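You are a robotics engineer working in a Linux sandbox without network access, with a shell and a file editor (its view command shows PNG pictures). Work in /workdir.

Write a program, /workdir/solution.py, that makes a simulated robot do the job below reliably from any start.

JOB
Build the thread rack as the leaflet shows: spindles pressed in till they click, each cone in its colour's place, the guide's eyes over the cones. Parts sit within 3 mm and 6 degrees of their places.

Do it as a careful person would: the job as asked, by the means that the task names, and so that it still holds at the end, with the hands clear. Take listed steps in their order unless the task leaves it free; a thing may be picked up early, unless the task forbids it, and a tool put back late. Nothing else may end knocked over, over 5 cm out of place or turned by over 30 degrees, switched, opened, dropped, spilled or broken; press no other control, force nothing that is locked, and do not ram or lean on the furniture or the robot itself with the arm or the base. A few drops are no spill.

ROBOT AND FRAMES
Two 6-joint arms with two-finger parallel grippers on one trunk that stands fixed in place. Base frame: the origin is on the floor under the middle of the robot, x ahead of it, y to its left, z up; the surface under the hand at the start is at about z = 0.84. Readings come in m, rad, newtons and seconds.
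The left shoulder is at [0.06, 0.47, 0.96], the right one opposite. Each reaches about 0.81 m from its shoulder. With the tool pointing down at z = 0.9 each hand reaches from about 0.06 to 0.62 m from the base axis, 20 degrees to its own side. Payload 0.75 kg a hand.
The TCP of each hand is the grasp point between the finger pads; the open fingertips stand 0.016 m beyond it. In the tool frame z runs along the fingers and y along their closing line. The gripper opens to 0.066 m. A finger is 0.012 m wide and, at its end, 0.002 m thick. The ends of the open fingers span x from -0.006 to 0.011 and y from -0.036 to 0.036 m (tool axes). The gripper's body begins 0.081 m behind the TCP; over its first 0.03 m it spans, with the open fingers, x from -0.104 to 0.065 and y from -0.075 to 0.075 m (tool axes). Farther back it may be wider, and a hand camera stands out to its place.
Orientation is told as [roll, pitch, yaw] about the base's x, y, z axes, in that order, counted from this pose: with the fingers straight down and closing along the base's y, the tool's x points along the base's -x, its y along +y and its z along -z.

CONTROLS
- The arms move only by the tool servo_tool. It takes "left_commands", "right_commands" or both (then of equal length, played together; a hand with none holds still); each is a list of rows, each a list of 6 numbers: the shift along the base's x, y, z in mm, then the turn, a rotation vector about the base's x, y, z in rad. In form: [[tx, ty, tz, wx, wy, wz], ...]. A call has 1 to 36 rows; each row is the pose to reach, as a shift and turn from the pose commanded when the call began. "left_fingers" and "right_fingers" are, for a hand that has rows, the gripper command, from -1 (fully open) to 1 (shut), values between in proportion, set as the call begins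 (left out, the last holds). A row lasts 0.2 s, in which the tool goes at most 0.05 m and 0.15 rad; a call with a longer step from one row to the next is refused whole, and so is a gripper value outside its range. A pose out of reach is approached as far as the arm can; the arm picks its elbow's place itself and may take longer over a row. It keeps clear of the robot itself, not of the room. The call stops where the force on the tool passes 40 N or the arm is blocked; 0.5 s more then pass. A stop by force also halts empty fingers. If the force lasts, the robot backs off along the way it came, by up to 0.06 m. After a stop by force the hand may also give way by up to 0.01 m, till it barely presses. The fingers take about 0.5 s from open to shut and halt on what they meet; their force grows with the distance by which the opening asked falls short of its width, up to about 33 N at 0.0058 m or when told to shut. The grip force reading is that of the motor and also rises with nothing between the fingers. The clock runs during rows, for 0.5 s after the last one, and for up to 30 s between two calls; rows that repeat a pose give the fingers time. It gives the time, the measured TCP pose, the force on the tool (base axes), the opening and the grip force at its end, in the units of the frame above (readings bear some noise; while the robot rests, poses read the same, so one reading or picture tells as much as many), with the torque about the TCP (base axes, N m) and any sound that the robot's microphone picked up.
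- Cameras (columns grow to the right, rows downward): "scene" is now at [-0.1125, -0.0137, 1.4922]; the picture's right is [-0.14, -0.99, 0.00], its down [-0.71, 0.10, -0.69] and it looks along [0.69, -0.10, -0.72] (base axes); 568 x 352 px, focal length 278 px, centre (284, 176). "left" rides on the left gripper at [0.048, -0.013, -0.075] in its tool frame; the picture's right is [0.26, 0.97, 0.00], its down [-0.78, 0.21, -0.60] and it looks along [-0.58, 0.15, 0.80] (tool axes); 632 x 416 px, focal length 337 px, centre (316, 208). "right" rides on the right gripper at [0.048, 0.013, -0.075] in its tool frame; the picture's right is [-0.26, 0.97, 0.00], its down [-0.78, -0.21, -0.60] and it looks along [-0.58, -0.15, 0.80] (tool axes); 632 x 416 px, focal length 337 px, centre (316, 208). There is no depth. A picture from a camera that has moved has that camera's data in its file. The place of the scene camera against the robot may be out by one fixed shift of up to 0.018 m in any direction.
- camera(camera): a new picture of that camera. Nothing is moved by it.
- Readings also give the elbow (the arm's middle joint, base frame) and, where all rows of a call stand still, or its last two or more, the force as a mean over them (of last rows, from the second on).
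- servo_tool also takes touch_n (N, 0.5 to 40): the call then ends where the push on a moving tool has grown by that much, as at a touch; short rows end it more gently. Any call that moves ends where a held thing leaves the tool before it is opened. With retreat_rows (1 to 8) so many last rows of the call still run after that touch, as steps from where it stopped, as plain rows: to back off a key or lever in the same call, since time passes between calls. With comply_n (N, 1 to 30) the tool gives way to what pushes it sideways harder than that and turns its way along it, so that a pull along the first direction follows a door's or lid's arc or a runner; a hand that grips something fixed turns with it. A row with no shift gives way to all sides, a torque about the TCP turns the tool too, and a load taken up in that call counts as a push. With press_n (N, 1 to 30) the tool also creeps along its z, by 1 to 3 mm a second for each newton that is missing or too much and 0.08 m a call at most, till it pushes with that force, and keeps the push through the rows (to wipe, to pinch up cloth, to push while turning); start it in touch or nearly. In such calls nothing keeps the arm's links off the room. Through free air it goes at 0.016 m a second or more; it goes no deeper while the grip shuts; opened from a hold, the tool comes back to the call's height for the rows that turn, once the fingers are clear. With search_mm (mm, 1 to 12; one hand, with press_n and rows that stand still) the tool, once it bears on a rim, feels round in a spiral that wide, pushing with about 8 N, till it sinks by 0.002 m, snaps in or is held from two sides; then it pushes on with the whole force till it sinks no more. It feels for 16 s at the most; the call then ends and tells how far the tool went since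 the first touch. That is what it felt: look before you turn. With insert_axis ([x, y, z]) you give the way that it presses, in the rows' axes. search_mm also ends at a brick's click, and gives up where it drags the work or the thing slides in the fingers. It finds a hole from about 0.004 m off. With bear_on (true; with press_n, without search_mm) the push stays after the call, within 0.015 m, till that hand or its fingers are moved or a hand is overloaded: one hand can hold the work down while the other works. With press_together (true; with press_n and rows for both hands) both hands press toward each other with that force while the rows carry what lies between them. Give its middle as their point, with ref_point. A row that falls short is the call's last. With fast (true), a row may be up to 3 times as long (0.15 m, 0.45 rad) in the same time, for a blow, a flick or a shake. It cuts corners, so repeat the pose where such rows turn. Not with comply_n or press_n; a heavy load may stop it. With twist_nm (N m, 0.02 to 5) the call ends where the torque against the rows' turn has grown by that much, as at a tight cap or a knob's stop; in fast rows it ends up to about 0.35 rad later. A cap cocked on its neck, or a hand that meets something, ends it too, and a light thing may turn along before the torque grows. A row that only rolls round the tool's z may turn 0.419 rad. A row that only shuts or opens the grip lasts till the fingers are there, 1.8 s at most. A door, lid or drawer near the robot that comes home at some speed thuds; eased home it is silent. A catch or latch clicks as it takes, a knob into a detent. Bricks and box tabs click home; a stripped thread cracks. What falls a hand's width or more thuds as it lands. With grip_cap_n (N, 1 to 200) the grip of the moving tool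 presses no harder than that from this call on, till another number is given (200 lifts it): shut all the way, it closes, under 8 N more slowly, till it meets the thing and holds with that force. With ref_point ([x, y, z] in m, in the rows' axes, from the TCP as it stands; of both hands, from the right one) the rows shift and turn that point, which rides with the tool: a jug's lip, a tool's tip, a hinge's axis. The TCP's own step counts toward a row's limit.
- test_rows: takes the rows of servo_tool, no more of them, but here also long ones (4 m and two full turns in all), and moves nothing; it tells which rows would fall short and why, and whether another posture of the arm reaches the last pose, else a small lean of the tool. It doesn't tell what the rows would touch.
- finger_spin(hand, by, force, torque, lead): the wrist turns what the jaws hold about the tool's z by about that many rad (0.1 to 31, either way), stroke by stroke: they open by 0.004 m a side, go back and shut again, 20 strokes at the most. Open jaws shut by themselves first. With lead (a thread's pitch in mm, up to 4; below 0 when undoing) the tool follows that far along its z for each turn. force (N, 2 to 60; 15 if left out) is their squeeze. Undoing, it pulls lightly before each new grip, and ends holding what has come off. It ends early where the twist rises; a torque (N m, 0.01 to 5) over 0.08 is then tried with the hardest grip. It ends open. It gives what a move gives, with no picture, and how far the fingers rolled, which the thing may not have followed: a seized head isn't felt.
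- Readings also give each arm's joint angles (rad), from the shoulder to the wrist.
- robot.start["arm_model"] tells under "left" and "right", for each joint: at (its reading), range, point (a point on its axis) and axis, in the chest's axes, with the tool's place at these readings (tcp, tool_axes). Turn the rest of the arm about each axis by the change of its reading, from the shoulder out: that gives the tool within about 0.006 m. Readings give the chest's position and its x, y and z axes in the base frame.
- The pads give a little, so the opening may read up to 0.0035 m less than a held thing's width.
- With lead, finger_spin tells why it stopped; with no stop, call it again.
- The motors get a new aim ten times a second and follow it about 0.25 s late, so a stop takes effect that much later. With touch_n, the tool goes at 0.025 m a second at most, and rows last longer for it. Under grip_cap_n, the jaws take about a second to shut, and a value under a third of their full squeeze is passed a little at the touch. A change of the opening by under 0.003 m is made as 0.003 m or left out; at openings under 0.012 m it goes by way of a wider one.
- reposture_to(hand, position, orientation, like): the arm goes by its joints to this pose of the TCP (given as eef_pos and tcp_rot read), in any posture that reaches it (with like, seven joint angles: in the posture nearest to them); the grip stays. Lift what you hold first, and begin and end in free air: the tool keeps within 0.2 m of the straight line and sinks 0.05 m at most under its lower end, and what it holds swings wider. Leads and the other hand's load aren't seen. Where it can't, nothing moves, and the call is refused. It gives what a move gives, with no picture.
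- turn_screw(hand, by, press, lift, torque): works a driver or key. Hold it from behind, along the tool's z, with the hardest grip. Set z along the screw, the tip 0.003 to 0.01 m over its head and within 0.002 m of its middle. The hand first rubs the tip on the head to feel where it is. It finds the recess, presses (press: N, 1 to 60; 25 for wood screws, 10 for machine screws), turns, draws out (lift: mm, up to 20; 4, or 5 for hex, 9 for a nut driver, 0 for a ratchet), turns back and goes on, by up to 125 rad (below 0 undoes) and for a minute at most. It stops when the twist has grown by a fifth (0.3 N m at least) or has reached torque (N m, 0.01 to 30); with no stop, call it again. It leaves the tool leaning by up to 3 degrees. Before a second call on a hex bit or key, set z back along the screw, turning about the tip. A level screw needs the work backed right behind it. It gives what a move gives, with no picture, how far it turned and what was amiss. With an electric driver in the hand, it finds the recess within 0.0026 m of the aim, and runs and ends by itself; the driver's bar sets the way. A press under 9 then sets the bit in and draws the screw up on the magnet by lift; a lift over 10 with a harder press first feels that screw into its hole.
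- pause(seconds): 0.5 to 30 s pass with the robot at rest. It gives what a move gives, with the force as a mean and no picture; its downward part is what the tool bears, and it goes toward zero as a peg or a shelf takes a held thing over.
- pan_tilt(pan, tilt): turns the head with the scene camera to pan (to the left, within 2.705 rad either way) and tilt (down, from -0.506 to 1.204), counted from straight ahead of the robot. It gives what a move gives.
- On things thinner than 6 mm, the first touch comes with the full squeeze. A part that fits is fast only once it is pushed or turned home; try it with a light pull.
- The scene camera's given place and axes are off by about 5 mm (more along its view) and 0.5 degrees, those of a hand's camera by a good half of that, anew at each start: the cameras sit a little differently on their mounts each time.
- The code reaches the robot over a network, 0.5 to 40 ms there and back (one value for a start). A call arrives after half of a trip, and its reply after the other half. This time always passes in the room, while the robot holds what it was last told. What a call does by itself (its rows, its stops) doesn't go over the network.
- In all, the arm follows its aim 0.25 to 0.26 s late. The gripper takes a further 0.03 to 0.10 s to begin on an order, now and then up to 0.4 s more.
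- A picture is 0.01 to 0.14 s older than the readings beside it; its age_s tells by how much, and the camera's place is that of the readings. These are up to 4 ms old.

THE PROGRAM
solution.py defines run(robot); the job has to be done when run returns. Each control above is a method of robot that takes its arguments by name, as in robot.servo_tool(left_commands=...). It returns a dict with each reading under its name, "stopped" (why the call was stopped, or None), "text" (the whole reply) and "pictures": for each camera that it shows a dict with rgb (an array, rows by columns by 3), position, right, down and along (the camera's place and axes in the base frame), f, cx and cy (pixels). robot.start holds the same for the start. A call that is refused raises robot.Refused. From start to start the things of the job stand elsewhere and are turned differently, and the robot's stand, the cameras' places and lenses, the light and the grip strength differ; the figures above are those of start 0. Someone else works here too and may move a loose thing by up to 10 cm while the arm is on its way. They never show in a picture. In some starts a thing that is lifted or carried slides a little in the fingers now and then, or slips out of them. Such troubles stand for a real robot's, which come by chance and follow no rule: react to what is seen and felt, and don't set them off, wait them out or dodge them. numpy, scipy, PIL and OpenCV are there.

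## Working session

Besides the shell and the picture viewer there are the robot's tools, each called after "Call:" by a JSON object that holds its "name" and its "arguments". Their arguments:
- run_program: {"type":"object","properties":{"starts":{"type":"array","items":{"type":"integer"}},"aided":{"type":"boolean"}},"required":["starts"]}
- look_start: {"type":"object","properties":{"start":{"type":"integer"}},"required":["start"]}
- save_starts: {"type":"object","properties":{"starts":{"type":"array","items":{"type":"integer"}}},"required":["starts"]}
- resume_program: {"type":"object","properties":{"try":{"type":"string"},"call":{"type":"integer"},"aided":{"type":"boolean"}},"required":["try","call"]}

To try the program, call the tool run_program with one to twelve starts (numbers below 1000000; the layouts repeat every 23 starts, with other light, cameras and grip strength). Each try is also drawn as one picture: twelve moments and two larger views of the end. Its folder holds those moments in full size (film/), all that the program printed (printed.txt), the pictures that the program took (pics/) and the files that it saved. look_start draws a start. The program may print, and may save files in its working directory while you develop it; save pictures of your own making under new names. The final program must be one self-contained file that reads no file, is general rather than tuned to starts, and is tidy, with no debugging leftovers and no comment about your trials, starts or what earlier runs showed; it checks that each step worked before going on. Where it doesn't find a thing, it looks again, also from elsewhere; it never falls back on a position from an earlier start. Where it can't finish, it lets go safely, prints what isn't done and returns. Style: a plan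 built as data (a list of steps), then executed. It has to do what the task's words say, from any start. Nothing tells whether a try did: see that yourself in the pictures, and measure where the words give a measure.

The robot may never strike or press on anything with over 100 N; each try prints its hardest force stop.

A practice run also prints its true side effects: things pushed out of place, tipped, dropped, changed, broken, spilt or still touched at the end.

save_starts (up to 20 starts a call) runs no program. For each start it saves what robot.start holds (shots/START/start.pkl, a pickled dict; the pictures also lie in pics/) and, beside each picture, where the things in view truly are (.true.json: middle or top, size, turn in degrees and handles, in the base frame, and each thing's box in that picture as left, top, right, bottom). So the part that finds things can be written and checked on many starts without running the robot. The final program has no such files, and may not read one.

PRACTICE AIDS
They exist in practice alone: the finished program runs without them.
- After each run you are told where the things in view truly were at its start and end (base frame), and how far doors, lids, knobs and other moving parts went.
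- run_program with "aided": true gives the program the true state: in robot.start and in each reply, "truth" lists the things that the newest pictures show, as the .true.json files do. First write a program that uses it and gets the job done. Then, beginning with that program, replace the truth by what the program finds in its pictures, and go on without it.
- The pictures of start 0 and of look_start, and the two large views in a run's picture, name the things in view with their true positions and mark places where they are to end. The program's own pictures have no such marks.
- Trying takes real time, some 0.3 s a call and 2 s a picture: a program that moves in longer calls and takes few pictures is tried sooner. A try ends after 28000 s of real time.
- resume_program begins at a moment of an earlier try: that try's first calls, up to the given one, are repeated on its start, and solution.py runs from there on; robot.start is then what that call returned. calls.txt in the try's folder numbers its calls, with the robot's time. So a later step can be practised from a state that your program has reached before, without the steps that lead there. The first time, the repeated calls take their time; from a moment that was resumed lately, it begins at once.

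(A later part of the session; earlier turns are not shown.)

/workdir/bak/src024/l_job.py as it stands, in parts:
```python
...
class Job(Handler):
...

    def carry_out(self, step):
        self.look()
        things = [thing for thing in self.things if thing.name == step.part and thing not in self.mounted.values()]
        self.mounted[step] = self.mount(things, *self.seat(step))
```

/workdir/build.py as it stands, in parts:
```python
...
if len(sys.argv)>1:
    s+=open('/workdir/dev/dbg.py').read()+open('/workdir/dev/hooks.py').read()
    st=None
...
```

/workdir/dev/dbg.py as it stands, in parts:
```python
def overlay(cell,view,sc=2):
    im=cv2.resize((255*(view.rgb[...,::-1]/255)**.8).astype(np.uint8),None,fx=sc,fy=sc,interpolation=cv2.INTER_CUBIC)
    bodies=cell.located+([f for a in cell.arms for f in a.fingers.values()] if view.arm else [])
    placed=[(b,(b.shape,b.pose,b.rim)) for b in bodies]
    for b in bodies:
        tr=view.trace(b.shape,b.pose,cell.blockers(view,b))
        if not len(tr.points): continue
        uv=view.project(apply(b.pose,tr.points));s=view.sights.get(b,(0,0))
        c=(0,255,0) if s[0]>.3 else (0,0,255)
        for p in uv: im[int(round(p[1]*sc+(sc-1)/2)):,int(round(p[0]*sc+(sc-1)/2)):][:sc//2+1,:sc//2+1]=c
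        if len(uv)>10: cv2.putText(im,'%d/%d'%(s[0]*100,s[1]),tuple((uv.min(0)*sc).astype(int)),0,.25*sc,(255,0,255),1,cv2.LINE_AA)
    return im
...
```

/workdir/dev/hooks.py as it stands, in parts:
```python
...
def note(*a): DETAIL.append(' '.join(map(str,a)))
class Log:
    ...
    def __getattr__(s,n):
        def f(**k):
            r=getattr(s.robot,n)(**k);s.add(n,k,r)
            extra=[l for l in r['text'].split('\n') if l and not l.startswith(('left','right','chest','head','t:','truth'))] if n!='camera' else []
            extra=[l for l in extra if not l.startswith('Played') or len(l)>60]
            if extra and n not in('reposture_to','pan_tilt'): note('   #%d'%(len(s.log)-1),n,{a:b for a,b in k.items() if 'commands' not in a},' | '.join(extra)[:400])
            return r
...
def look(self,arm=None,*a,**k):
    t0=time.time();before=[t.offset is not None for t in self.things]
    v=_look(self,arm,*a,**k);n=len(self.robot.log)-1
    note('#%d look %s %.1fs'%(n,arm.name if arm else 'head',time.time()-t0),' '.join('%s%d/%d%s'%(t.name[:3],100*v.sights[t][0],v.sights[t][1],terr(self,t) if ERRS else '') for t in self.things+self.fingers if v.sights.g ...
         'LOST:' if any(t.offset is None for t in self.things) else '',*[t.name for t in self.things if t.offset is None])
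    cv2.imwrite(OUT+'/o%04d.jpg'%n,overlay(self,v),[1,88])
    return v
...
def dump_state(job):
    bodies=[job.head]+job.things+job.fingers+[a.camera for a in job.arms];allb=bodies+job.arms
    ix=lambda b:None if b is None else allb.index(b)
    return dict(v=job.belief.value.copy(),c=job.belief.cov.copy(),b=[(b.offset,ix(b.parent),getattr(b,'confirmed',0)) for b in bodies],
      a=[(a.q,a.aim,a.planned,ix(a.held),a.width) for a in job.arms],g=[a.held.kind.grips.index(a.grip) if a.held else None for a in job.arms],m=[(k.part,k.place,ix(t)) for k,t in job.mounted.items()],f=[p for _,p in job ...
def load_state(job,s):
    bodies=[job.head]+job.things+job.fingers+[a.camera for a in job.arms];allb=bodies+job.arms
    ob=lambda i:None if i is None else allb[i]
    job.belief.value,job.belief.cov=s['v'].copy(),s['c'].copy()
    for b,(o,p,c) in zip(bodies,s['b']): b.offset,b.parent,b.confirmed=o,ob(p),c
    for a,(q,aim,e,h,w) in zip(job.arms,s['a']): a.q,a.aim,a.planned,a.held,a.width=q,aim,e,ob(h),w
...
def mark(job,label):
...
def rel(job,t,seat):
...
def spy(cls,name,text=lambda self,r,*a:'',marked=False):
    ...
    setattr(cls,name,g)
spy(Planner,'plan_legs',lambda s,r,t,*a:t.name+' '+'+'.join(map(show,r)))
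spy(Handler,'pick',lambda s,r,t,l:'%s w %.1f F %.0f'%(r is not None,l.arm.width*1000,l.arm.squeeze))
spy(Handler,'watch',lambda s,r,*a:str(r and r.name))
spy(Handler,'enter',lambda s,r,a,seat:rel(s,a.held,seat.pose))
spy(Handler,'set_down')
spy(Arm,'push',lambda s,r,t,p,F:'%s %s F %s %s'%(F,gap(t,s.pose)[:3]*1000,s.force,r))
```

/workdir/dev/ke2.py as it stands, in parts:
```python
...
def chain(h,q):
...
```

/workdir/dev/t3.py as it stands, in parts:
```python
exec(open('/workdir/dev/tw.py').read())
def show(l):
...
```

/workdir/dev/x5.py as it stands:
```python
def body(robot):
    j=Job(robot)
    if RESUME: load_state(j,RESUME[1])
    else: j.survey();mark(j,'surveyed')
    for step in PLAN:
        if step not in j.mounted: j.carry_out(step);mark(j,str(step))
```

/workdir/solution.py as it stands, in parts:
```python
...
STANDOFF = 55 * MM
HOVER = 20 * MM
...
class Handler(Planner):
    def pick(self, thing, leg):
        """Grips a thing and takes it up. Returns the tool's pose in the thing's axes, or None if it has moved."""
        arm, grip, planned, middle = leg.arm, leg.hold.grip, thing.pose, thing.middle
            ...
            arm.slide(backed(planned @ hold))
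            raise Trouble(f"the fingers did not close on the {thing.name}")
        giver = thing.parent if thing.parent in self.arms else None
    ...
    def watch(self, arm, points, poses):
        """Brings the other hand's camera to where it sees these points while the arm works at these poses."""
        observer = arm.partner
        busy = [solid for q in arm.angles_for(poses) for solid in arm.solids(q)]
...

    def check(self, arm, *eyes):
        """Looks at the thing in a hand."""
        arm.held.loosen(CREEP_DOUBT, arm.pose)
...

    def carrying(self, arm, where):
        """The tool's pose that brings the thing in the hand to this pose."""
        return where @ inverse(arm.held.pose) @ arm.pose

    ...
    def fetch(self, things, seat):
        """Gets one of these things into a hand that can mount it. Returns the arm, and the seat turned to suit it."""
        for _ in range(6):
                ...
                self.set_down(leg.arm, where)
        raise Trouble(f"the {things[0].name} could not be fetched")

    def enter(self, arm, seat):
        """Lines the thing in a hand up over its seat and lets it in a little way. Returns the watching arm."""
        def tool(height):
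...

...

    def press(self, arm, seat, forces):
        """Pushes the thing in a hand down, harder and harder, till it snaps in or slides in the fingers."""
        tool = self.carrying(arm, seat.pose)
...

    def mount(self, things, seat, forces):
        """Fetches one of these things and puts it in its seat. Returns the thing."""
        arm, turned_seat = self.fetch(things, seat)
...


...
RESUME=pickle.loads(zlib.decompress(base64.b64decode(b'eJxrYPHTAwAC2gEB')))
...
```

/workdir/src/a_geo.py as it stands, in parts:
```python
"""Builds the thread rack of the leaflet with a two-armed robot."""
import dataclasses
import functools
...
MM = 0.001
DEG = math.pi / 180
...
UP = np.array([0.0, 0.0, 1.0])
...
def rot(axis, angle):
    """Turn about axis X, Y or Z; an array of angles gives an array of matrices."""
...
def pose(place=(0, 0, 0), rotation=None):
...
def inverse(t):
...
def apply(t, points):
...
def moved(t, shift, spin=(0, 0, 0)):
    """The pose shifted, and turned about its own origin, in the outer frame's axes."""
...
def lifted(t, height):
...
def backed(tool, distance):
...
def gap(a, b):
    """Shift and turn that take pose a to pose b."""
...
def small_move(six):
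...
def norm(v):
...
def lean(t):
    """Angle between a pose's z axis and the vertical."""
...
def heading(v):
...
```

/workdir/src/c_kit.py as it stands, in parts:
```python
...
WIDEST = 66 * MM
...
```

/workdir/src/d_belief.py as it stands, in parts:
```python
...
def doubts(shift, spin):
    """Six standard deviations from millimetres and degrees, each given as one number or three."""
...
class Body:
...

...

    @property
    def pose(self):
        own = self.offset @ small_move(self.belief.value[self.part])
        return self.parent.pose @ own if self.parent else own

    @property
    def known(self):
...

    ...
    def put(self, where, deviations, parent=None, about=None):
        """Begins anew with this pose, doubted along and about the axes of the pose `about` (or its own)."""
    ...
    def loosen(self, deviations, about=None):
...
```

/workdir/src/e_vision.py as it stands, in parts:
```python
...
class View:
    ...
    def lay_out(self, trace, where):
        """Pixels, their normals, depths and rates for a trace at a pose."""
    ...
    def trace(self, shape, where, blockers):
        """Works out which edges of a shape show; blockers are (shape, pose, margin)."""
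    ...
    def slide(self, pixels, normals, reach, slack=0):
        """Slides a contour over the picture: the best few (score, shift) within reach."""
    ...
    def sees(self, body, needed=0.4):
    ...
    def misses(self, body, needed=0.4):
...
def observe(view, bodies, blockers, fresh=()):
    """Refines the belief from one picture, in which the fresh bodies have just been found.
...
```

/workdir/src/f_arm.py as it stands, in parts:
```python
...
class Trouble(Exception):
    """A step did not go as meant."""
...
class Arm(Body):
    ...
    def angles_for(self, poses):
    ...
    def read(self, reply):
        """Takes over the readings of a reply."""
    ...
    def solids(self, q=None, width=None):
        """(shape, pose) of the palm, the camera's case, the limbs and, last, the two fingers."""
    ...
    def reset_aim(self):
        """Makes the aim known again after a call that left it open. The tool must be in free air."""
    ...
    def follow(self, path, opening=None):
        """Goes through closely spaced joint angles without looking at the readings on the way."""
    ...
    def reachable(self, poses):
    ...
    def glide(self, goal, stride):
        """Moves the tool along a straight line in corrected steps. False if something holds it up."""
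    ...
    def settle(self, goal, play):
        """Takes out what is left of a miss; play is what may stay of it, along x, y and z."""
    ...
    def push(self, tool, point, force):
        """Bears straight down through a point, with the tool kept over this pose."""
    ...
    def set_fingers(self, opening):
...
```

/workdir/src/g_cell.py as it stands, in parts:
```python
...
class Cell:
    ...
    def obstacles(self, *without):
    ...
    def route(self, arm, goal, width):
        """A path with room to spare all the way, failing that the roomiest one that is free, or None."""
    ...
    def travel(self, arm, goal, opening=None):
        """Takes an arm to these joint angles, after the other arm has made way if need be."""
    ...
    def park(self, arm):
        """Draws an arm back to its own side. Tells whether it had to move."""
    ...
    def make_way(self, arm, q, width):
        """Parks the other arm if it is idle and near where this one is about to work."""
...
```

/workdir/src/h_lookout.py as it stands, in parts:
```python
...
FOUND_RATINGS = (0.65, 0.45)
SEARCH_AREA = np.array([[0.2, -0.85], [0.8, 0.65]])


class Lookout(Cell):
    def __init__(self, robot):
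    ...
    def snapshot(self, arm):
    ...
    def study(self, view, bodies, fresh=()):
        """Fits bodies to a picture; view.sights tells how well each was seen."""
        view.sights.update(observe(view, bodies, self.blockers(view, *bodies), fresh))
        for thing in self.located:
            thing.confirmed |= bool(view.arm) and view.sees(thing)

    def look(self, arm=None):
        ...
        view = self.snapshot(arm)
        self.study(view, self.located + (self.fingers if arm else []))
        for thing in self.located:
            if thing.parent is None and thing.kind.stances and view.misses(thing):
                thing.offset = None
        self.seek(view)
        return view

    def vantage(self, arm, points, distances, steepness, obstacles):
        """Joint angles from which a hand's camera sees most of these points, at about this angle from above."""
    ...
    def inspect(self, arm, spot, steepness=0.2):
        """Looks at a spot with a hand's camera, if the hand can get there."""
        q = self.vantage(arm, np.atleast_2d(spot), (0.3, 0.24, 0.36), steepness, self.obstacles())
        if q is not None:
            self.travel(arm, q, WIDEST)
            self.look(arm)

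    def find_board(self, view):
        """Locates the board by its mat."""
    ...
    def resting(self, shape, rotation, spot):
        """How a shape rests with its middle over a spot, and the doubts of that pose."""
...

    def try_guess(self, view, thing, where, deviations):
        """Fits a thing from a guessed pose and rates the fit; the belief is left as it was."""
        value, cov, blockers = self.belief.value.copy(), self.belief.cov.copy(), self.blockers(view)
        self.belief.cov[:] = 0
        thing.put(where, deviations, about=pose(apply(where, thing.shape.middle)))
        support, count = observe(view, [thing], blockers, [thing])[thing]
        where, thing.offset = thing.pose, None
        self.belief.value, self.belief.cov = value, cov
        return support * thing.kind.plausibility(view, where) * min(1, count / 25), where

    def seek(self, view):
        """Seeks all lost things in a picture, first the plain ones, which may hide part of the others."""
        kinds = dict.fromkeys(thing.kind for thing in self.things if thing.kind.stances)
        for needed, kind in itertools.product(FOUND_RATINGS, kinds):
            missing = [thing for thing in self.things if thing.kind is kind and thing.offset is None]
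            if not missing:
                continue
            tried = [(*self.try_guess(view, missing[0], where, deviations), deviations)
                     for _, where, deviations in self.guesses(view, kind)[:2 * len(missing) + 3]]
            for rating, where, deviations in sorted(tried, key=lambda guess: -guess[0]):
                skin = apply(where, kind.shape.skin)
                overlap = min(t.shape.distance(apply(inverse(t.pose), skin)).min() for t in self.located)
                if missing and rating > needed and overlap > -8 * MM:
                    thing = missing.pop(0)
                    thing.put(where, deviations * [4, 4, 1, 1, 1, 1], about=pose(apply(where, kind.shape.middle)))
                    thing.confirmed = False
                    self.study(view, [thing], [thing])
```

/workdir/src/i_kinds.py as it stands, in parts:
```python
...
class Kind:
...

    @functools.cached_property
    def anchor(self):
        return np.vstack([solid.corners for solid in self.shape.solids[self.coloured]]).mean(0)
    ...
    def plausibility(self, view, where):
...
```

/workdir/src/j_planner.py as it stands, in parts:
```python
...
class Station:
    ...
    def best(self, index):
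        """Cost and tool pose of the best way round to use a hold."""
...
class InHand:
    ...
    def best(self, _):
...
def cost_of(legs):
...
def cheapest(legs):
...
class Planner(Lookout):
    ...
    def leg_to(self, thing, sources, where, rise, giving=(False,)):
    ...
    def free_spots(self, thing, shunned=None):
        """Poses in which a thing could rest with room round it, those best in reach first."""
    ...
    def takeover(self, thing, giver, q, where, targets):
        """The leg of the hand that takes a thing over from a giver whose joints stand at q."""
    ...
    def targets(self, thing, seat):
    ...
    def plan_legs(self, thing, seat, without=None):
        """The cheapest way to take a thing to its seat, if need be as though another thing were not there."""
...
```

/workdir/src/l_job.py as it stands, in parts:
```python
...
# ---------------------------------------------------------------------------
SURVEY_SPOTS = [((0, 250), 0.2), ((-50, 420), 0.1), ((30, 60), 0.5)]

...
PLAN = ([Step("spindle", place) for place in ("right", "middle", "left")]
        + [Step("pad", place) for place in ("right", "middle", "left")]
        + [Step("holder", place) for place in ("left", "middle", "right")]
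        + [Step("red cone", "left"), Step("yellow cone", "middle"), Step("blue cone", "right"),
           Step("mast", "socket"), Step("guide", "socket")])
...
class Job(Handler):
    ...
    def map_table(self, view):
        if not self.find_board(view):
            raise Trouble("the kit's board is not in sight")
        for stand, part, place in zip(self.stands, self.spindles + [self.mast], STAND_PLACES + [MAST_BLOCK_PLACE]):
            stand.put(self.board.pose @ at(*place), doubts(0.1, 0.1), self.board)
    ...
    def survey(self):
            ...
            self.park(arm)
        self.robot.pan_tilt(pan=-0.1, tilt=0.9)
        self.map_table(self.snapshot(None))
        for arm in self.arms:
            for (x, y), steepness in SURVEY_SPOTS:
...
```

```bash
cd /workdir && python3 - <<'E'
def sub(p,a,b):
    s=open(p).read();assert a in s,(p,a);open(p,'w').write(s.replace(a,b))
p='src/h_lookout.py'
sub(p,'''        view.sights.update(observe(view, bodies, self.blockers(view, *bodies), fresh))
        for thing in self.located:
            thing.confirmed |= bool(view.arm) and view.sees(thing)
''','''        view.sights.update(observe(view, bodies, self.blockers(view, *bodies), fresh))
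''')
sub(p,'''        self.study(view, self.located + (self.fingers if arm else []))
        for thing in self.located:
            if thing.parent is None and thing.kind.stances and view.misses(thing):
                thing.offset = None
        self.seek(view)
        return view
''','''        self.study(view, self.placed + (self.fingers if arm else []))
        loose = [thing for thing in self.placed if thing.kind.loose and not thing.mounted
                 and thing.parent not in self.arms]
        for thing in loose:
            thing.missing = view.misses(thing, 0.6) or (thing.missing and not view.sees(thing, 0.6))
        doubted = [thing for thing in loose if view.misses(thing, 0.6) and view.sees(thing)]
        self.seek(view)
        for thing in doubted:
            thing.missing = False
        return view
''')
sub(p,'''        value, cov, blockers = self.belief.value.copy(), self.belief.cov.copy(), self.blockers(view)
        self.belief.cov[:] = 0
        thing.put(where, deviations, about=pose(apply(where, thing.shape.middle)))
        support, count = observe(view, [thing], blockers, [thing])[thing]
        where, thing.offset = thing.pose, None
        self.belief.value, self.belief.cov = value, cov
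        return support * thing.kind.plausibility(view, where) * min(1, count / 25), where
''','''        kept = self.belief.value.copy(), self.belief.cov.copy(), thing.parent, thing.offset, thing.missing
        blockers = self.blockers(view, thing)
        self.belief.cov[:] = 0
        thing.put(where, deviations, about=pose(apply(where, thing.shape.middle)) if about is None else about)
        support, count = observe(view, [thing], blockers, [thing])[thing]
        where = thing.pose
        self.belief.value, self.belief.cov, thing.parent, thing.offset, thing.missing = kept
        return support * min(1, count / 25), where
''')
sub(p,"def try_guess(self, view, thing, where, deviations):","def try_guess(self, view, thing, where, deviations, about=None):")
s=open(p).read();i=s.index('    def seek(self');s=s[:i]+'''    def seek(self, view):
        """Seeks all lost things in a picture, first the plain ones, which may hide part of the others."""
        kinds = dict.fromkeys(thing.kind for thing in self.things if thing.kind.stances)
        for needed, kind in itertools.product(FOUND_RATINGS, kinds):
            lost = [thing for thing in self.things if thing.kind is kind and not thing.known and not thing.mounted]
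            if not lost:
                continue
            tried = []
            for _, where, deviations in self.guesses(view, kind)[:2 * len(lost) + 3]:
                support, where = self.try_guess(view, lost[0], where, deviations)
                tried.append((support * kind.plausibility(view, where), where, deviations))
            for rating, where, deviations in sorted(tried, key=lambda guess: -guess[0]):
                skin, middle = apply(where, kind.shape.skin), apply(where, kind.shape.middle)
                overlap = min(t.shape.distance(apply(inverse(t.pose), skin)).min() for t in self.located)
                if not lost or rating < needed or overlap < -8 * MM:
                    continue
                thing = min(lost, key=lambda t: 0.2 if t.offset is None else norm(t.middle - middle))
                if not view.sees(thing) or rating > view.sights[thing][0] * kind.plausibility(view, thing.pose) + 0.08:
                    lost.remove(thing)
                    thing.put(where, deviations * [4, 4, 1, 1, 1, 1], about=pose(middle))
                    self.study(view, [thing], [thing])

    def refit_held(self, view, arm):
        """Finds a thing anew that may have slid or swung in the fingers."""
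        thing, blockers, guesses = arm.held, self.blockers(view, arm.held), []
        for angle in range(-30, 31, 3):
            where = arm.pose @ pose(rotation=rot(Y, angle * DEG)) @ inverse(arm.pose) @ thing.pose
            pixels, normals, _, rates = view.lay_out(view.trace(thing.shape, where, blockers), where)
            if len(pixels) >= 12:
                plane = arm.pose[:3, [X, Z]]
                slopes = rates[..., :3].mean(0) @ plane
                for score, shift in view.slide(pixels, normals, 45, 1)[:2]:
                    slid = plane @ np.linalg.solve(slopes.T @ slopes + 600 ** 2 * np.eye(2), slopes.T @ shift)
                    guesses.append((score - 4 * norm(slid), moved(where, slid)))
        guesses.sort(key=lambda guess: -guess[0])
        tried = [self.try_guess(view, thing, where, SLID_DOUBT, arm.pose) for _, where in guesses[:4]]
        rating, where = max(tried, key=lambda guess: guess[0], default=(0, None))
        if rating > max(0.45, view.sights[thing][0] + 0.06):
            thing.put(where, SLID_DOUBT, arm, arm.pose)
            self.study(view, [thing], [thing])

    def turn_head(self, pan, tilt):
        self.robot.pan_tilt(pan=pan, tilt=tilt)
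        self.head.offset = None

    def search(self, things):
        """Looks for lost things from one place after another, till one of them is found."""
        last_seen = [thing.middle for thing in things if thing.offset is not None]
        sweep = [apply(self.board.pose, np.array([x, y, 20]) * MM) for x, y in SWEEP]
        for arm in self.arms:
            self.park(arm)
        self.look()
        for spot, steepness in itertools.chain(itertools.product(last_seen, (0.2, 0.6)), zip(sweep, itertools.repeat(0.3))):
            for arm in sorted(self.arms, key=lambda arm: norm(spot - arm.shoulder)):
                if any(thing.known for thing in things):
                    return
                if not arm.held and self.inspect(arm, spot, steepness):
                    break
'''
s=s.replace('''        """Looks at a spot with a hand's camera, if the hand can get there."""
        q = self.vantage(arm, np.atleast_2d(spot), (0.3, 0.24, 0.36), steepness, self.obstacles())
        if q is not None:
            self.travel(arm, q, WIDEST)
            self.look(arm)
''','''        """Looks at a spot with a hand's camera. Returns the view, or None if the hand cannot get there."""
        q = self.vantage(arm, np.atleast_2d(spot), (0.3, 0.24, 0.36), steepness, self.obstacles())
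        if q is None:
            return None
        self.make_way(arm, q, WIDEST)
        path = self.route(arm, q, WIDEST)
        if path is None:
            return None
        arm.follow(path, WIDEST)
        return self.look(arm)
''').replace('''SEARCH_AREA = np.array([[0.2, -0.85], [0.8, 0.65]])
''','''SEARCH_AREA = np.array([[0.2, -0.85], [0.8, 0.65]])
SWEEP = [(x, y) for y in (0, 200, -200, 420, -420) for x in (-80, 130)]
SLID_DOUBT = doubts((3, 0.5, 3), (2, 4, 2))
''')
open(p,'w').write(s)
sub('src/i_kinds.py','''    @functools.cached_property
    def anchor(self):''','''    @property
    def loose(self):
        return bool(self.stances or self.grips)

    @functools.cached_property
    def anchor(self):''')
E
cat > src/k_handler.py <<'E'
# ---------------------------------------------------------------------------
# Picking things up and putting them in place
# ---------------------------------------------------------------------------
GRIPPED_DOUBT = doubts((2, 0.5, 2), (1.5, 3, 1.5))
CREEP_DOUBT = doubts((0.4, 0.1, 0.4), (0.2, 0.6, 0.2))
KNOCKED_DOUBT = doubts((1, 0.2, 1), (0.6, 2, 0.6))
NUDGED_DOUBT = doubts((1.5, 1.5, 0.2), (0.3, 0.3, 1))
SEATED_DOUBT = doubts((0.7, 0.7, 4), (1, 1, 1))
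EMPTY = 4 * MM
FEELING_ROUND = [np.zeros(3)] + [rot(Z, 2.4 * i)[:, X] * 0.55 * math.sqrt(i) for i in range(1, 10)]


class Handler(Planner):
    def grasp(self, thing, leg):
        """Closes the fingers on a thing, after two looks at it. Tells whether it was still where it had been."""
        arm, grip, planned, middle = leg.arm, leg.hold.grip, thing.pose, thing.middle
        hold, opening = inverse(planned) @ leg.source.best(leg.index)[1], grip.opening * MM
        ends = arm.reachable([backed(planned @ hold, STANDOFF), planned @ hold])
        self.failures[arm].append(ends[1])
        self.make_way(arm, ends, opening)
        self.travel(arm, ends[0], opening)
        arm.way_out = backed(planned @ hold, STANDOFF)
        if thing.parent is None:
            thing.loosen(NUDGED_DOUBT, pose(middle))
        for distance in (18 * MM, None):
            self.look(arm)
            swung = norm(gap(planned, thing.pose)[3:]) > 15 * DEG
            if not thing.known or norm(thing.middle - middle) > 12 * MM or swung:
                self.failures[arm].pop()
                self.back_out(arm)
                return False
            if distance:
                arm.slide(backed(thing.pose @ hold, distance))
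        if not arm.glide(thing.pose @ hold, 6 * MM):
            raise Trouble(f"the fingers did not get round the {thing.name}")
        arm.settle(thing.pose @ hold, np.array([2, 2, 1.3]) * MM)
        arm.grip = grip
        arm.set_fingers(0)
        if not -6 < arm.width / MM - grip.width < 3:
            thing.missing = thing.parent not in self.arms
            raise Trouble(f"the fingers did not close on the {thing.name}")
        miss = gap(np.eye(4), inverse(arm.pose) @ thing.pose @ hold) * [1, 0, 1, 0, 1, 0]
        thing.put(arm.pose @ small_move(miss) @ inverse(hold), GRIPPED_DOUBT, arm, arm.pose)
        arm.held = thing
        self.failures[arm].pop()
        return True

    def pick(self, thing, leg):
        """Grips a thing and takes it up."""
        arm = leg.arm
        if self.grasp(thing, leg):
            arm.way_out = lifted(arm.tool(arm.planned), leg.source.rise)
            arm.glide(lifted(arm.way_out, -HOVER), 10 * MM)
            self.back_out(arm)
            self.check(arm, arm)

    def back_out(self, arm):
        """Returns from close work to free air."""
        goal, arm.way_out = arm.way_out, None
        if goal is not None:
            arm.slide(goal)

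    def let_go(self, arm, where, deviations, parent=None):
        """Opens the fingers on a thing that stays at this pose, and draws them away."""
        thing, arm.held = arm.held, None
        thing.put(where, deviations, parent)
        self.open_and_leave(arm)

    def open_and_leave(self, arm):
        arm.way_out = backed(arm.tool(arm.planned), STANDOFF)
        arm.set_fingers(arm.grip.opening * MM)
        self.back_out(arm)

    def watch(self, arm, points, poses):
        """Brings the other hand's camera to where it sees these points while the arm works at these poses.
        Returns that hand, or None, which leaves the watching to the head."""
        observer = arm.partner
        busy = [solid for q in arm.angles_for(poses) for solid in arm.solids(q, WIDEST)]
        q = self.vantage(observer, points, (0.17, 0.21, 0.26, 0.32, 0.4), 62 * DEG, self.obstacles() + busy)
        path = None if q is None else self.route(observer, q, WIDEST)
        if path is None:
            return None
        observer.follow(path, WIDEST)
        return observer

    def check(self, arm, *eyes):
        """Looks at the thing in a hand."""
        thing = arm.held
        if arm.width < EMPTY:
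            raise Trouble(f"the {thing.name} has slipped out of the fingers")
        thing.loosen(CREEP_DOUBT, arm.pose)
        for eye in eyes:
            view = self.look(eye)
            if eye and view.misses(thing, 0.65):
                self.refit_held(view, arm)

    def carrying(self, arm, where):
        """The tool's pose that brings the thing in the hand to this pose."""
        return where @ inverse(arm.held.pose) @ arm.pose

    def carry(self, arm, where, *later):
        """Takes the thing in a hand to a pose, with the other arm clear of it and of the later poses of the tool."""
        self.make_way(arm, arm.angles_for([self.carrying(arm, where), *later]), WIDEST)
        self.travel(arm, arm.reachable(self.carrying(arm, where)))

    def set_down(self, arm, where):
        self.carry(arm, lifted(where, HOVER), self.carrying(arm, where))
        self.check(arm, arm)
        arm.way_out = self.carrying(arm, lifted(where, HOVER))
        arm.glide(self.carrying(arm, lifted(where, -1 * MM)), 5 * MM)
        self.let_go(arm, moved(where, (arm.held.middle - apply(where, arm.held.shape.middle)) * [1, 1, 0]),
                    doubts(0.1, 0.1))
        thing = next(thing for thing in self.things if False) if False else None

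    def hand_over(self, giver, where, seat):
        """Holds a thing out at this pose, where the other hand takes it."""
        thing = giver.held
        self.carry(giver, where)
        self.check(giver, giver)
        leg = self.takeover(thing, giver, giver.q, thing.pose, self.targets(thing, seat))
        if leg.cost == np.inf:
            self.failures[giver].append(giver.q)
            raise Trouble(f"the {thing.name} cannot be handed over")
        if self.grasp(thing, leg):
            giver.held = leg.arm.way_out = None
            self.open_and_leave(giver)
            self.check(leg.arm, leg.arm)

    def fetch(self, things, seat):
        """Gets one of these things into a hand that can mount it. Returns the arm, and the seat turned to suit it."""
        for _ in range(10):
            held = [thing for thing in things if thing.parent in self.arms]
            for needed in ([seat.host], things):
                if not any(thing.known for thing in needed):
                    self.search(needed)
                if not any(thing.known for thing in needed):
                    raise Trouble(f"the {needed[0].name} is nowhere to be seen")
            legs, thing = min(((self.plan_legs(thing, seat), thing) for thing in held or things if thing.known),
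                              key=lambda way: cost_of(way[0]))
            leg = legs[0]
            if cost_of(legs) == np.inf:
                self.clear_the_way(thing, seat)
            elif not held:
                self.pick(thing, leg)
            elif len(legs) == 1:
                return leg.arm, dataclasses.replace(seat, offset=inverse(seat.host.pose) @ leg.end)
            elif leg.target.rise:
                self.set_down(leg.arm, leg.end)
            else:
                self.hand_over(leg.arm, leg.end, seat)
        raise Trouble(f"the {things[0].name} could not be fetched")

    def clear_the_way(self, thing, seat):
        """Moves a loose part aside that keeps the hands from a thing."""
        near = sorted((other for other in self.located if other.kind.grips and not other.mounted and other is not thing),
                      key=lambda other: norm(other.middle - thing.middle) - other.shape.height)
        for other in near[:3]:
            if thing.parent not in self.arms and cost_of(self.plan_legs(thing, seat, other)) < np.inf:
                return self.put_aside(other, thing.middle)
        raise Trouble(f"no hand can take the {thing.name} to its place")

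    def put_aside(self, thing, shunned=None):
        """Sets a thing down in a free spot, from where it can be taken again."""
        for _ in range(3):
            sources, legs = self.sources(thing), []
            for spot in self.free_spots(thing, shunned)[:120:4]:
                legs.append(self.leg_to(thing, sources, spot, HOVER, (False, True)))
                if sum(leg.cost < np.inf for leg in legs) == 4:
                    break
            if not legs or cheapest(legs).cost == np.inf:
                break
            leg = cheapest(legs)
            if leg.arm.held is thing:
                return self.set_down(leg.arm, leg.end)
            self.pick(thing, leg)
        raise Trouble(f"the {thing.name} cannot be put aside")

    def enter(self, arm, seat):
        """Lines the thing in a hand up over its seat and lets it in a little way. Returns the watching arm."""
        def tool(height, aside=0):
            return self.carrying(arm, moved(seat.pose, UP * (seat.depth + height) + aside))

        def confirm():
            change = gap(poses[0], tool(HOVER))
            if not seat.host.known or norm(change[:3]) > 15 * MM or norm(change[3:]) > 9 * DEG:
                raise Trouble(f"the {thing.name} or its place has moved")

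        thing, poses = arm.held, [tool(HOVER), tool(-seat.depth), backed(tool(-seat.depth), STANDOFF)]
        self.carry(arm, lifted(seat.pose, seat.depth + HOVER), *poses)
        mouth = lifted(seat.pose, seat.depth)[:3, 3]
        observer = self.watch(arm, mouth + np.outer([2, 10, 20, 35], UP) * MM, poses)
        self.check(arm, arm, observer)
        for aside in np.array(FEELING_ROUND) * seat.play:
            confirm()
            arm.way_out = tool(HOVER)
            arm.glide(tool(8 * MM, aside), 4.5 * MM)
            self.check(arm, observer)
            confirm()
            arm.glide(tool(2.5 * MM, aside), 2.5 * MM)
            arm.settle(tool(2.5 * MM, aside), np.array([0.7 * seat.play, 0.7 * seat.play, 5 * MM]))
            arm.heard = ""
            if arm.glide(tool(-8 * MM, aside), 2.7 * MM):
                thing.loosen(KNOCKED_DOUBT, arm.pose)
                self.check(arm, arm, observer)
                foot = apply(inverse(seat.pose), thing.pose[:3, 3])
                if foot[Z] < seat.depth - 2 * MM and norm(foot[:2]) < 2 * seat.play + 1.5 * MM:
                    return observer
            arm.glide(tool(14 * MM), 6 * MM)
            thing.loosen(KNOCKED_DOUBT, arm.pose)
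            self.check(arm, arm)
        raise Trouble(f"the {thing.name} does not go in")

    def press(self, arm, seat):
        """Pushes the thing in a hand down, harder and harder, till it snaps in or slides in the fingers."""
        tool = self.carrying(arm, seat.pose)
        for force in seat.forces:
            if arm.clicked or arm.pose[Z, 3] < tool[Z, 3] - 4 * MM:
                break
            arm.push(tool, seat.pose[:3, 3], force)
        if seat.forces:
            arm.push(tool, seat.pose[:3, 3], 4)

    def mount(self, things, seat):
        """Fetches one of these things and puts it in its seat. Returns the thing."""
        arm, turned_seat = self.fetch(things, seat)
        thing, observer = arm.held, self.enter(arm, turned_seat)
        arm.glide(self.carrying(arm, lifted(turned_seat.pose, 1 * MM)), 7 * MM)
        self.press(arm, turned_seat)
        thing.depth, thing.mounted = seat.depth, True
        self.let_go(arm, seat.pose, SEATED_DOUBT, seat.host)
        self.base.loosen(NUDGED_DOUBT / 2)
        views = [self.look(observer), self.look(arm)]
        thing.mounted = thing.missing = False
        if not any(view.sees(thing) for view in views):
            thing.missing = True
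            raise Trouble(f"the {thing.name} is not seen in its place")
        if not self.is_seated(thing, seat) or (seat.clicks and not arm.clicked):
            raise Trouble(f"the {thing.name} has not gone home")
        return thing

    @staticmethod
    def is_seated(thing, seat):
        return (thing.known and norm(thing.pose[:3, 3] - seat.pose[:3, 3]) < 3 * MM
                and lean(inverse(seat.pose) @ thing.pose) < 5 * DEG)

    def recover(self, seat):
        """Gets the hands into free air after a mishap, and notes what they have lost."""
        for arm in self.arms:
            if arm.held and arm.width < EMPTY:
                self.note_fall(arm, seat)
            if arm.way_out is not None and not arm.held and arm.grip and arm.width < (arm.grip.opening - 3) * MM:
                arm.set_fingers(arm.grip.opening * MM)
            self.back_out(arm)
            arm.reset_aim()

    def note_fall(self, arm, seat):
        """Takes a thing that has left a hand to be straight below, till it is seen."""
        thing, arm.held = arm.held, None
        if norm((thing.pose[:3, 3] - seat.pose[:3, 3])[:2]) < 6 * MM:
            thing.put(seat.pose, SEATED_DOUBT, seat.host)
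            thing.depth = seat.depth
        else:
            thing.put(*self.resting(thing.shape, rot(Z, heading(thing.pose[:3, X])), thing.middle))
        thing.missing = True
E
python3 - <<'E'
import os;os.chdir('/workdir')
def sub(p,a,b):
    s=open(p).read();assert a in s,(p,a);open(p,'w').write(s.replace(a,b))
sub('src/k_handler.py','''        self.let_go(arm, moved(where, (arm.held.middle - apply(where, arm.held.shape.middle)) * [1, 1, 0]),
                    doubts(0.1, 0.1))
        thing = next(thing for thing in self.things if False) if False else None
''','''        middle = arm.held.middle
        self.let_go(arm, *self.resting(arm.held.shape, where[:3, :3], middle), about=pose(middle))
        self.look(arm)
''')
sub('src/k_handler.py','''    def let_go(self, arm, where, deviations, parent=None):
        """Opens the fingers on a thing that stays at this pose, and draws them away."""
        thing, arm.held = arm.held, None
        thing.put(where, deviations, parent)
''','''    def let_go(self, arm, where, deviations, parent=None, about=None):
        """Opens the fingers on a thing that stays at this pose, and draws them away."""
        thing, arm.held = arm.held, None
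        thing.put(where, deviations, parent, about)
''')
p='src/l_job.py'
s=open(p).read()
s=s.replace('''        self.robot.pan_tilt(pan=-0.1, tilt=0.9)
        self.map_table(self.snapshot(None))
''','''        for pan, tilt in HEAD_TURNS:
            self.turn_head(pan, tilt)
            view = self.snapshot(None)
            if self.find_board(view):
                break
        else:
            raise Trouble("the kit's board is not in sight")
        self.map_table(view)
''').replace('''        if not self.find_board(view):
            raise Trouble("the kit's board is not in sight")
        for stand''','''        for stand''').replace('''SURVEY_SPOTS =''','''HEAD_TURNS = [(-0.1, 0.9), (-0.1, 0.8), (0.1, 1.0), (-0.3, 0.9), (0.3, 0.85)]
TRIES = 6
SURVEY_SPOTS =''')
s+='''
    def carry_out(self, step):
        """Mounts one part, trying anew after a mishap."""
        seat = self.seat(step)
        things = [thing for thing in self.things if thing.name == step.part and not thing.mounted]
        self.failures = {arm: [] for arm in self.arms}
        self.board.loosen(NUDGED_DOUBT / 4)
        self.look()
        for tries_left in range(TRIES)[::-1]:
            try:
                fallen_home = [] if seat.clicks else [thing for thing in things if self.is_seated(thing, seat)]
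                self.done[step] = fallen_home[0] if fallen_home else self.mount(things, seat)
                self.done[step].mounted = True
                return
            except Trouble as trouble:
                print(f"{step.part}, {step.place}: {trouble}")
                self.recover(seat)
                if not tries_left:
                    raise
                self.look()

    def finish(self):
        """Sets down what the hands still hold, and takes them away from the work."""
        for arm in self.arms:
            with contextlib.suppress(Trouble, self.robot.Refused):
                if arm.held:
                    self.put_aside(arm.held)
        for arm in self.arms * 2:
            with contextlib.suppress(Trouble, self.robot.Refused):
                self.park(arm)


def run(robot):
    job = Job(robot)
    try:
        job.survey()
        for step in PLAN:
            job.carry_out(step)
    except (Trouble, robot.Refused) as trouble:
        print(f"Giving up: {trouble}")
    job.finish()
    undone = [f"{step.part} ({step.place})" for step in PLAN if step not in job.done]
    print("Not done: " + ", ".join(undone) if undone else "The thread rack is built.")
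'''
open(p,'w').write(s)
sub('src/a_geo.py','import dataclasses','import contextlib\nimport dataclasses')
p='dev/hooks.py'
sub(p,"getattr(b,'confirmed',0))","(b.missing,getattr(b,'depth',0),getattr(b,'mounted',0)))")
sub(p,"b.offset,b.parent,b.confirmed=o,ob(p),c","b.offset,b.parent=o,ob(p);b.missing,b.depth,b.mounted=c")
s=open(p).read().replace('job.mounted','job.done').replace("t.offset is None for t in self.things","not t.known for t in self.things").replace("if t.offset is None])","if not t.known])").replace("if l and not l.startswith(('left','right','chest','head','t:','truth'))]","if l and (not l.startswith(('left','right','chest','head','t:','truth')) or 'of reach' in l)]")
i=s.index("spy(Planner");s=s[:i]+'''spy(Planner,'plan_legs',lambda s,r,t,*a:t.name+' '+'+'.join(map(show,r)))
spy(Handler,'grasp',lambda s,r,t,l:'%s %s w %.1f F %.0f'%(r,t.name,l.arm.width*1000,l.arm.squeeze))
spy(Handler,'watch',lambda s,r,*a:str(r and r.name))
spy(Handler,'enter',lambda s,r,a,seat:rel(s,a.held,seat.pose))
for _n in('set_down','hand_over','clear_the_way','recover'): spy(Handler,_n)
spy(Lookout,'search');spy(Lookout,'refit_held',lambda s,r,v,a:'%.2f'%v.sights[a.held][0])
spy(Arm,'push',lambda s,r,t,p,F:'%s %s F %s %s'%(F,gap(t,s.pose)[:3]*1000,s.force,s.heard))
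_print=print
def print(*a): _print(*a);note('!!',*a)
_carry_out=Job.carry_out
def carry_out(self,step):
    if step in self.done: return
    _carry_out(self,step);mark(self,'%s %s %s'%(step.part,step.place,gap(self.seat(step).pose,self.done[step].pose)[:3]*1000))
Job.carry_out=carry_out
_survey=Job.survey
def survey(self):
    if RESUME: return load_state(self,RESUME[1])
    _survey(self);mark(self,'surveyed')
Job.survey=survey
real_run=run
''';open(p,'w').write(s)
open('dev/x5.py','w').write('body=real_run\n')
sub('dev/dbg.py',"bodies=cell.located+","bodies=cell.placed+")
E
./build.py x5.py; python3 -m pyflakes --version 2>&1 | head -1; python3 dev/t3.py 6 8 20 17
```

```text
2134 lines
python3.13: No module named pyflakes
6 [46. -9.] 19s spi:R45/36(1.0) spi:R45/36(1.0) spi:L40/36(1.1) pad:R35/5(2.6) pad:L25/5(0.7)+R25/5(1.7) pad:NONE hol:R36/21(1.3) hol:R30/21(1.2) hol:R18/21(1.9) red:R50/62(1.1) yel:R65/62(3.7) blu:R50/62(0.9) mas:L70/90(1.1)+R70/170(1.2) gui:R50/13(1.5)
8 [51. -4.] 32s spi:R45/36(1.6) spi:L45/36(1.5) spi:L40/36(1.1) pad:L25/5(0.6)+R45/5(2.4) pad:L45/5(5.4) pad:L50/5(5.7) hol:L42/21(2.6) hol:R36/21(1.5) hol:R18/21(2.0) red:R60/62(1.5) yel:R50/62(1.0) blu:R70/62(1.6) mas:L70/90(1.1)+R80/185(1.7) gui:R45/13(1.0)+L35/2(1.8)+R80/16(4.0)
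20 [51. -4.] 31s spi:R45/36(1.6) spi:L45/36(1.5) spi:L40/36(1.1) pad:L25/5(0.6)+R45/5(2.4) pad:L45/5(5.4) pad:NONE hol:R48/21(3.4) hol:R36/21(1.5) hol:R36/21(2.7) red:R60/62(1.5) yel:R50/62(1.0) blu:R70/62(1.6) mas:L70/90(1.1)+R80/185(1.7) gui:R45/13(1.0)+L35/2(1.8)+R80/16(4.0)
17 [ 46. -14.] 20s spi:R40/36(1.0) spi:R45/36(1.0) spi:L40/36(1.3) pad:L25/5(0.8)+R35/5(1.3) pad:L25/5(0.9)+R15/5(1.5) pad:L45/5(6.4)* hol:R30/21(1.1) hol:R24/21(1.4) hol:R6/21(1.4) red:R50/62(1.1) yel:R70/62(3.3)* blu:R50/62(0.9) mas:L70/90(1.1)+R70/170(1.2) gui:R45/13(1.4)
```

```bash
cd /workdir && python3 - <<'E'
def sub(p,a,b):
    s=open(p).read();assert a in s,(p,a);open(p,'w').write(s.replace(a,b))
sub('src/k_handler.py',"        arm.held = thing\n","        arm.held, thing.mounted = thing, False\n")
E
./build.py x5.py
```

```text
2134 lines
```

Call:
{"name": "run_program", "arguments": {"starts": [27,29,33], "aided": true}}

```text
start 27: the program ran to its end; ended at 1073 s after 706 calls; force stops 0; side effects: none; picture: runs/025_start27/film.png
truly, at the start (base frame, m): cone pad middle [0.365, 0.328, 0.855], turned -100.0 degrees; cone holder middle [0.414, -0.122, 0.869], turned -67.0 degrees; cone pad middle [0.461, 0.243, 0.855], turned -91.0 degrees; cone holder middle [0.541, -0.191, 0.869], turned 147.0 degrees; cone pad middle [0.54, 0.404, 0.844], turned -98.0 degrees; cone holder middle [0.65, -0.168, 0.869], turned 33.0 degrees; cone of thread middle [0.605, -0.27, 0.904], turned -90.0 degrees; cone of thread middle [0.441, -0.292, 0.904], turned 2.0 degrees; cone of thread middle [0.51, -0.27, 0.904], turned -90.0 degrees; square mast middle [0.56, 0.335, 0.951], turned -90.0 degrees; thread guide middle [0.42, 0.047, 0.862], turned -116.0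 degrees; spindle middle [0.415, 0.19, 0.896], turned -90.0 degrees; spindle middle [0.51, 0.19, 0.896], turned -90.0 degrees; spindle middle [0.605, 0.19, 0.896], turned -90.0 degrees; thread kit board middle [0.51, 0.01, 0.86], turned -90.0 degrees; thread rack base middle [0.575, 0.01, 0.873], turned -90.0 degrees
truly, at the end (base frame, m): cone pad middle [0.552, -0.074, 0.873], turned -150.0 degrees; cone pad middle [0.553, 0.096, 0.873], turned -81.0 degrees; cone pad middle [0.552, 0.011, 0.873], turned 1.0 degrees; cone of thread middle [0.553, 0.095, 0.931], turned -143.0 degrees; cone of thread middle [0.551, 0.011, 0.931], turned 62.0 degrees; cone of thread middle [0.552, -0.074, 0.931], turned 57.0 degrees; square mast middle [0.616, 0.01, 0.969], turned 0.0 degrees; thread guide middle [0.585, 0.01, 1.06], turned -90.0 degrees
The thread rack is built.
calls 707 pics 165 t 1072.9 real 1564

start 29: the program ran to its end; ended at 1495 s after 626 calls; force stops 0; side effects: none; picture: runs/025_start29/film.png
truly, at the start (base frame, m): cone pad middle [0.33, 0.185, 0.855], turned 132.0 degrees; cone holder middle [0.403, -0.267, 0.869], turned -94.0 degrees; cone pad middle [0.416, 0.251, 0.855], turned -73.0 degrees; cone holder middle [0.296, -0.24, 0.864], turned -165.0 degrees; cone pad middle [0.643, 0.212, 0.844], turned -150.0 degrees; cone holder middle [0.58, -0.3, 0.869], turned 104.0 degrees; cone of thread middle [0.555, -0.37, 0.904], turned -90.0 degrees; cone of thread middle [0.304, -0.523, 0.862], turned 1.0 degrees; cone of thread middle [0.407, -0.442, 0.904], turned 27.0 degrees; square mast middle [0.51, 0.235, 0.951], turned -90.0 degrees; thread guide middle [0.374, -0.09, 0.862], turned -90.0 degrees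; spindle middle [0.365, 0.09, 0.896], turned -90.0 degrees; spindle middle [0.46, 0.09, 0.896], turned -90.0 degrees; spindle middle [0.555, 0.09, 0.896], turned -90.0 degrees; thread kit board middle [0.46, -0.09, 0.86], turned -90.0 degrees; thread rack base middle [0.525, -0.09, 0.873], turned -90.0 degrees
truly, at the end (base frame, m): cone pad middle [0.503, -0.176, 0.873], turned 125.0 degrees; cone holder middle [0.403, -0.267, 0.869], turned -94.0 degrees; cone pad middle [0.366, 0.089, 0.875], turned -76.0 degrees; cone holder middle [0.296, -0.24, 0.864], turned -164.0 degrees; cone pad middle [0.643, 0.212, 0.844], turned -150.0 degrees; cone holder middle [0.58, -0.3, 0.869], turned 104.0 degrees; cone of thread middle [0.555, -0.37, 0.904], turned -90.0 degrees; cone of thread middle [0.304, -0.523, 0.862], turned 1.0 degrees; cone of thread middle [0.407, -0.442, 0.904], turned 27.0 degrees; square mast middle [0.51, 0.235, 0.951], turned -90.0 degrees; thread guide middle [0.374, -0.09, 0.862], turned -90.0 degrees; spindle middle [0.503, -0.175, 0.899], turned -159.0 degrees; spindle middle [0.503, -0.09, 0.899], turned -151.0 degrees; spindle middle [0.503, -0.005, 0.899], turned -111.0 degrees
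pad, middle: the pad could not be fetched
pad, middle: the pad is nowhere to be seen
pad, middle: the pad is nowhere to be seen
pad, middle: the pad is nowhere to be seen
pad, middle: the pad could not be fetched
pad, middle: the pad could not be fetched
Giving up: the pad could not be fetched
Not done: pad (middle), pad (left), holder (left), holder (middle), holder (right), red cone (left), yellow cone (middle), blue cone (right), mast (socket), guide (socket)
calls 627 pics 212 t 1495.2 real 1602

start 33: the program ran to its end; ended at 1656 s after 780 calls; force stops 0; side effects: none; picture: runs/025_start33/film.png
truly, at the start (base frame, m): cone pad middle [0.405, 0.16, 0.855], turned 57.0 degrees; cone holder middle [0.351, -0.25, 0.869], turned 134.0 degrees; cone pad middle [0.504, 0.166, 0.855], turned 99.0 degrees; cone holder middle [0.468, -0.256, 0.869], turned 69.0 degrees; cone pad middle [0.413, 0.244, 0.855], turned -85.0 degrees; cone holder middle [0.554, -0.293, 0.869], turned -115.0 degrees; cone of thread middle [0.555, -0.37, 0.904], turned -90.0 degrees; cone of thread middle [0.396, -0.526, 0.863], turned -8.0 degrees; cone of thread middle [0.46, -0.37, 0.904], turned -90.0 degrees; square mast middle [0.51, 0.235, 0.951], turned -90.0 degrees; thread guide middle [0.377, -0.055, 0.862], turned -87.0 degrees; spindle middle [0.365, 0.09, 0.896], turned -90.0 degrees; spindle middle [0.46, 0.09, 0.896], turned -90.0 degrees; spindle middle [0.555, 0.09, 0.896], turned -90.0 degrees; thread kit board middle [0.46, -0.09, 0.86], turned -90.0 degrees; thread rack base middle [0.525, -0.09, 0.873], turned -90.0 degrees
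truly, at the end (base frame, m): cone pad middle [0.503, -0.175, 0.873], turned 18.0 degrees; cone holder middle [0.351, -0.25, 0.869], turned 134.0 degrees; cone pad middle [0.503, -0.09, 0.873], turned 111.0 degrees; cone holder middle [0.468, -0.256, 0.869], turned 69.0 degrees; cone pad middle [0.368, 0.093, 0.875], turned 84.0 degrees; cone holder middle [0.554, -0.293, 0.869], turned -115.0 degrees; cone of thread middle [0.555, -0.37, 0.904], turned -90.0 degrees; cone of thread middle [0.396, -0.526, 0.863], turned -8.0 degrees; cone of thread middle [0.46, -0.37, 0.904], turned -90.0 degrees; square mast middle [0.51, 0.235, 0.951], turned -90.0 degrees; thread guide middle [0.377, -0.055, 0.862], turned -87.0 degrees; spindle middle [0.503, -0.175, 0.899], turned -129.0 degrees; spindle middle [0.503, -0.09, 0.899], turned -142.0 degrees; spindle middle [0.503, -0.005, 0.899], turned -111.0 degrees
pad, left: the pad could not be fetched
pad, left: the pad could not be fetched
pad, left: the pad could not be fetched
pad, left: the pad could not be fetched
pad, left: the pad could not be fetched
pad, left: the pad could not be fetched
Giving up: the pad could not be fetched
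Not done: pad (left), holder (left), holder (middle), holder (right), red cone (left), yellow cone (middle), blue cone (right), mast (socket), guide (socket)
calls 781 pics 202 t 1655.9 real 1755
```

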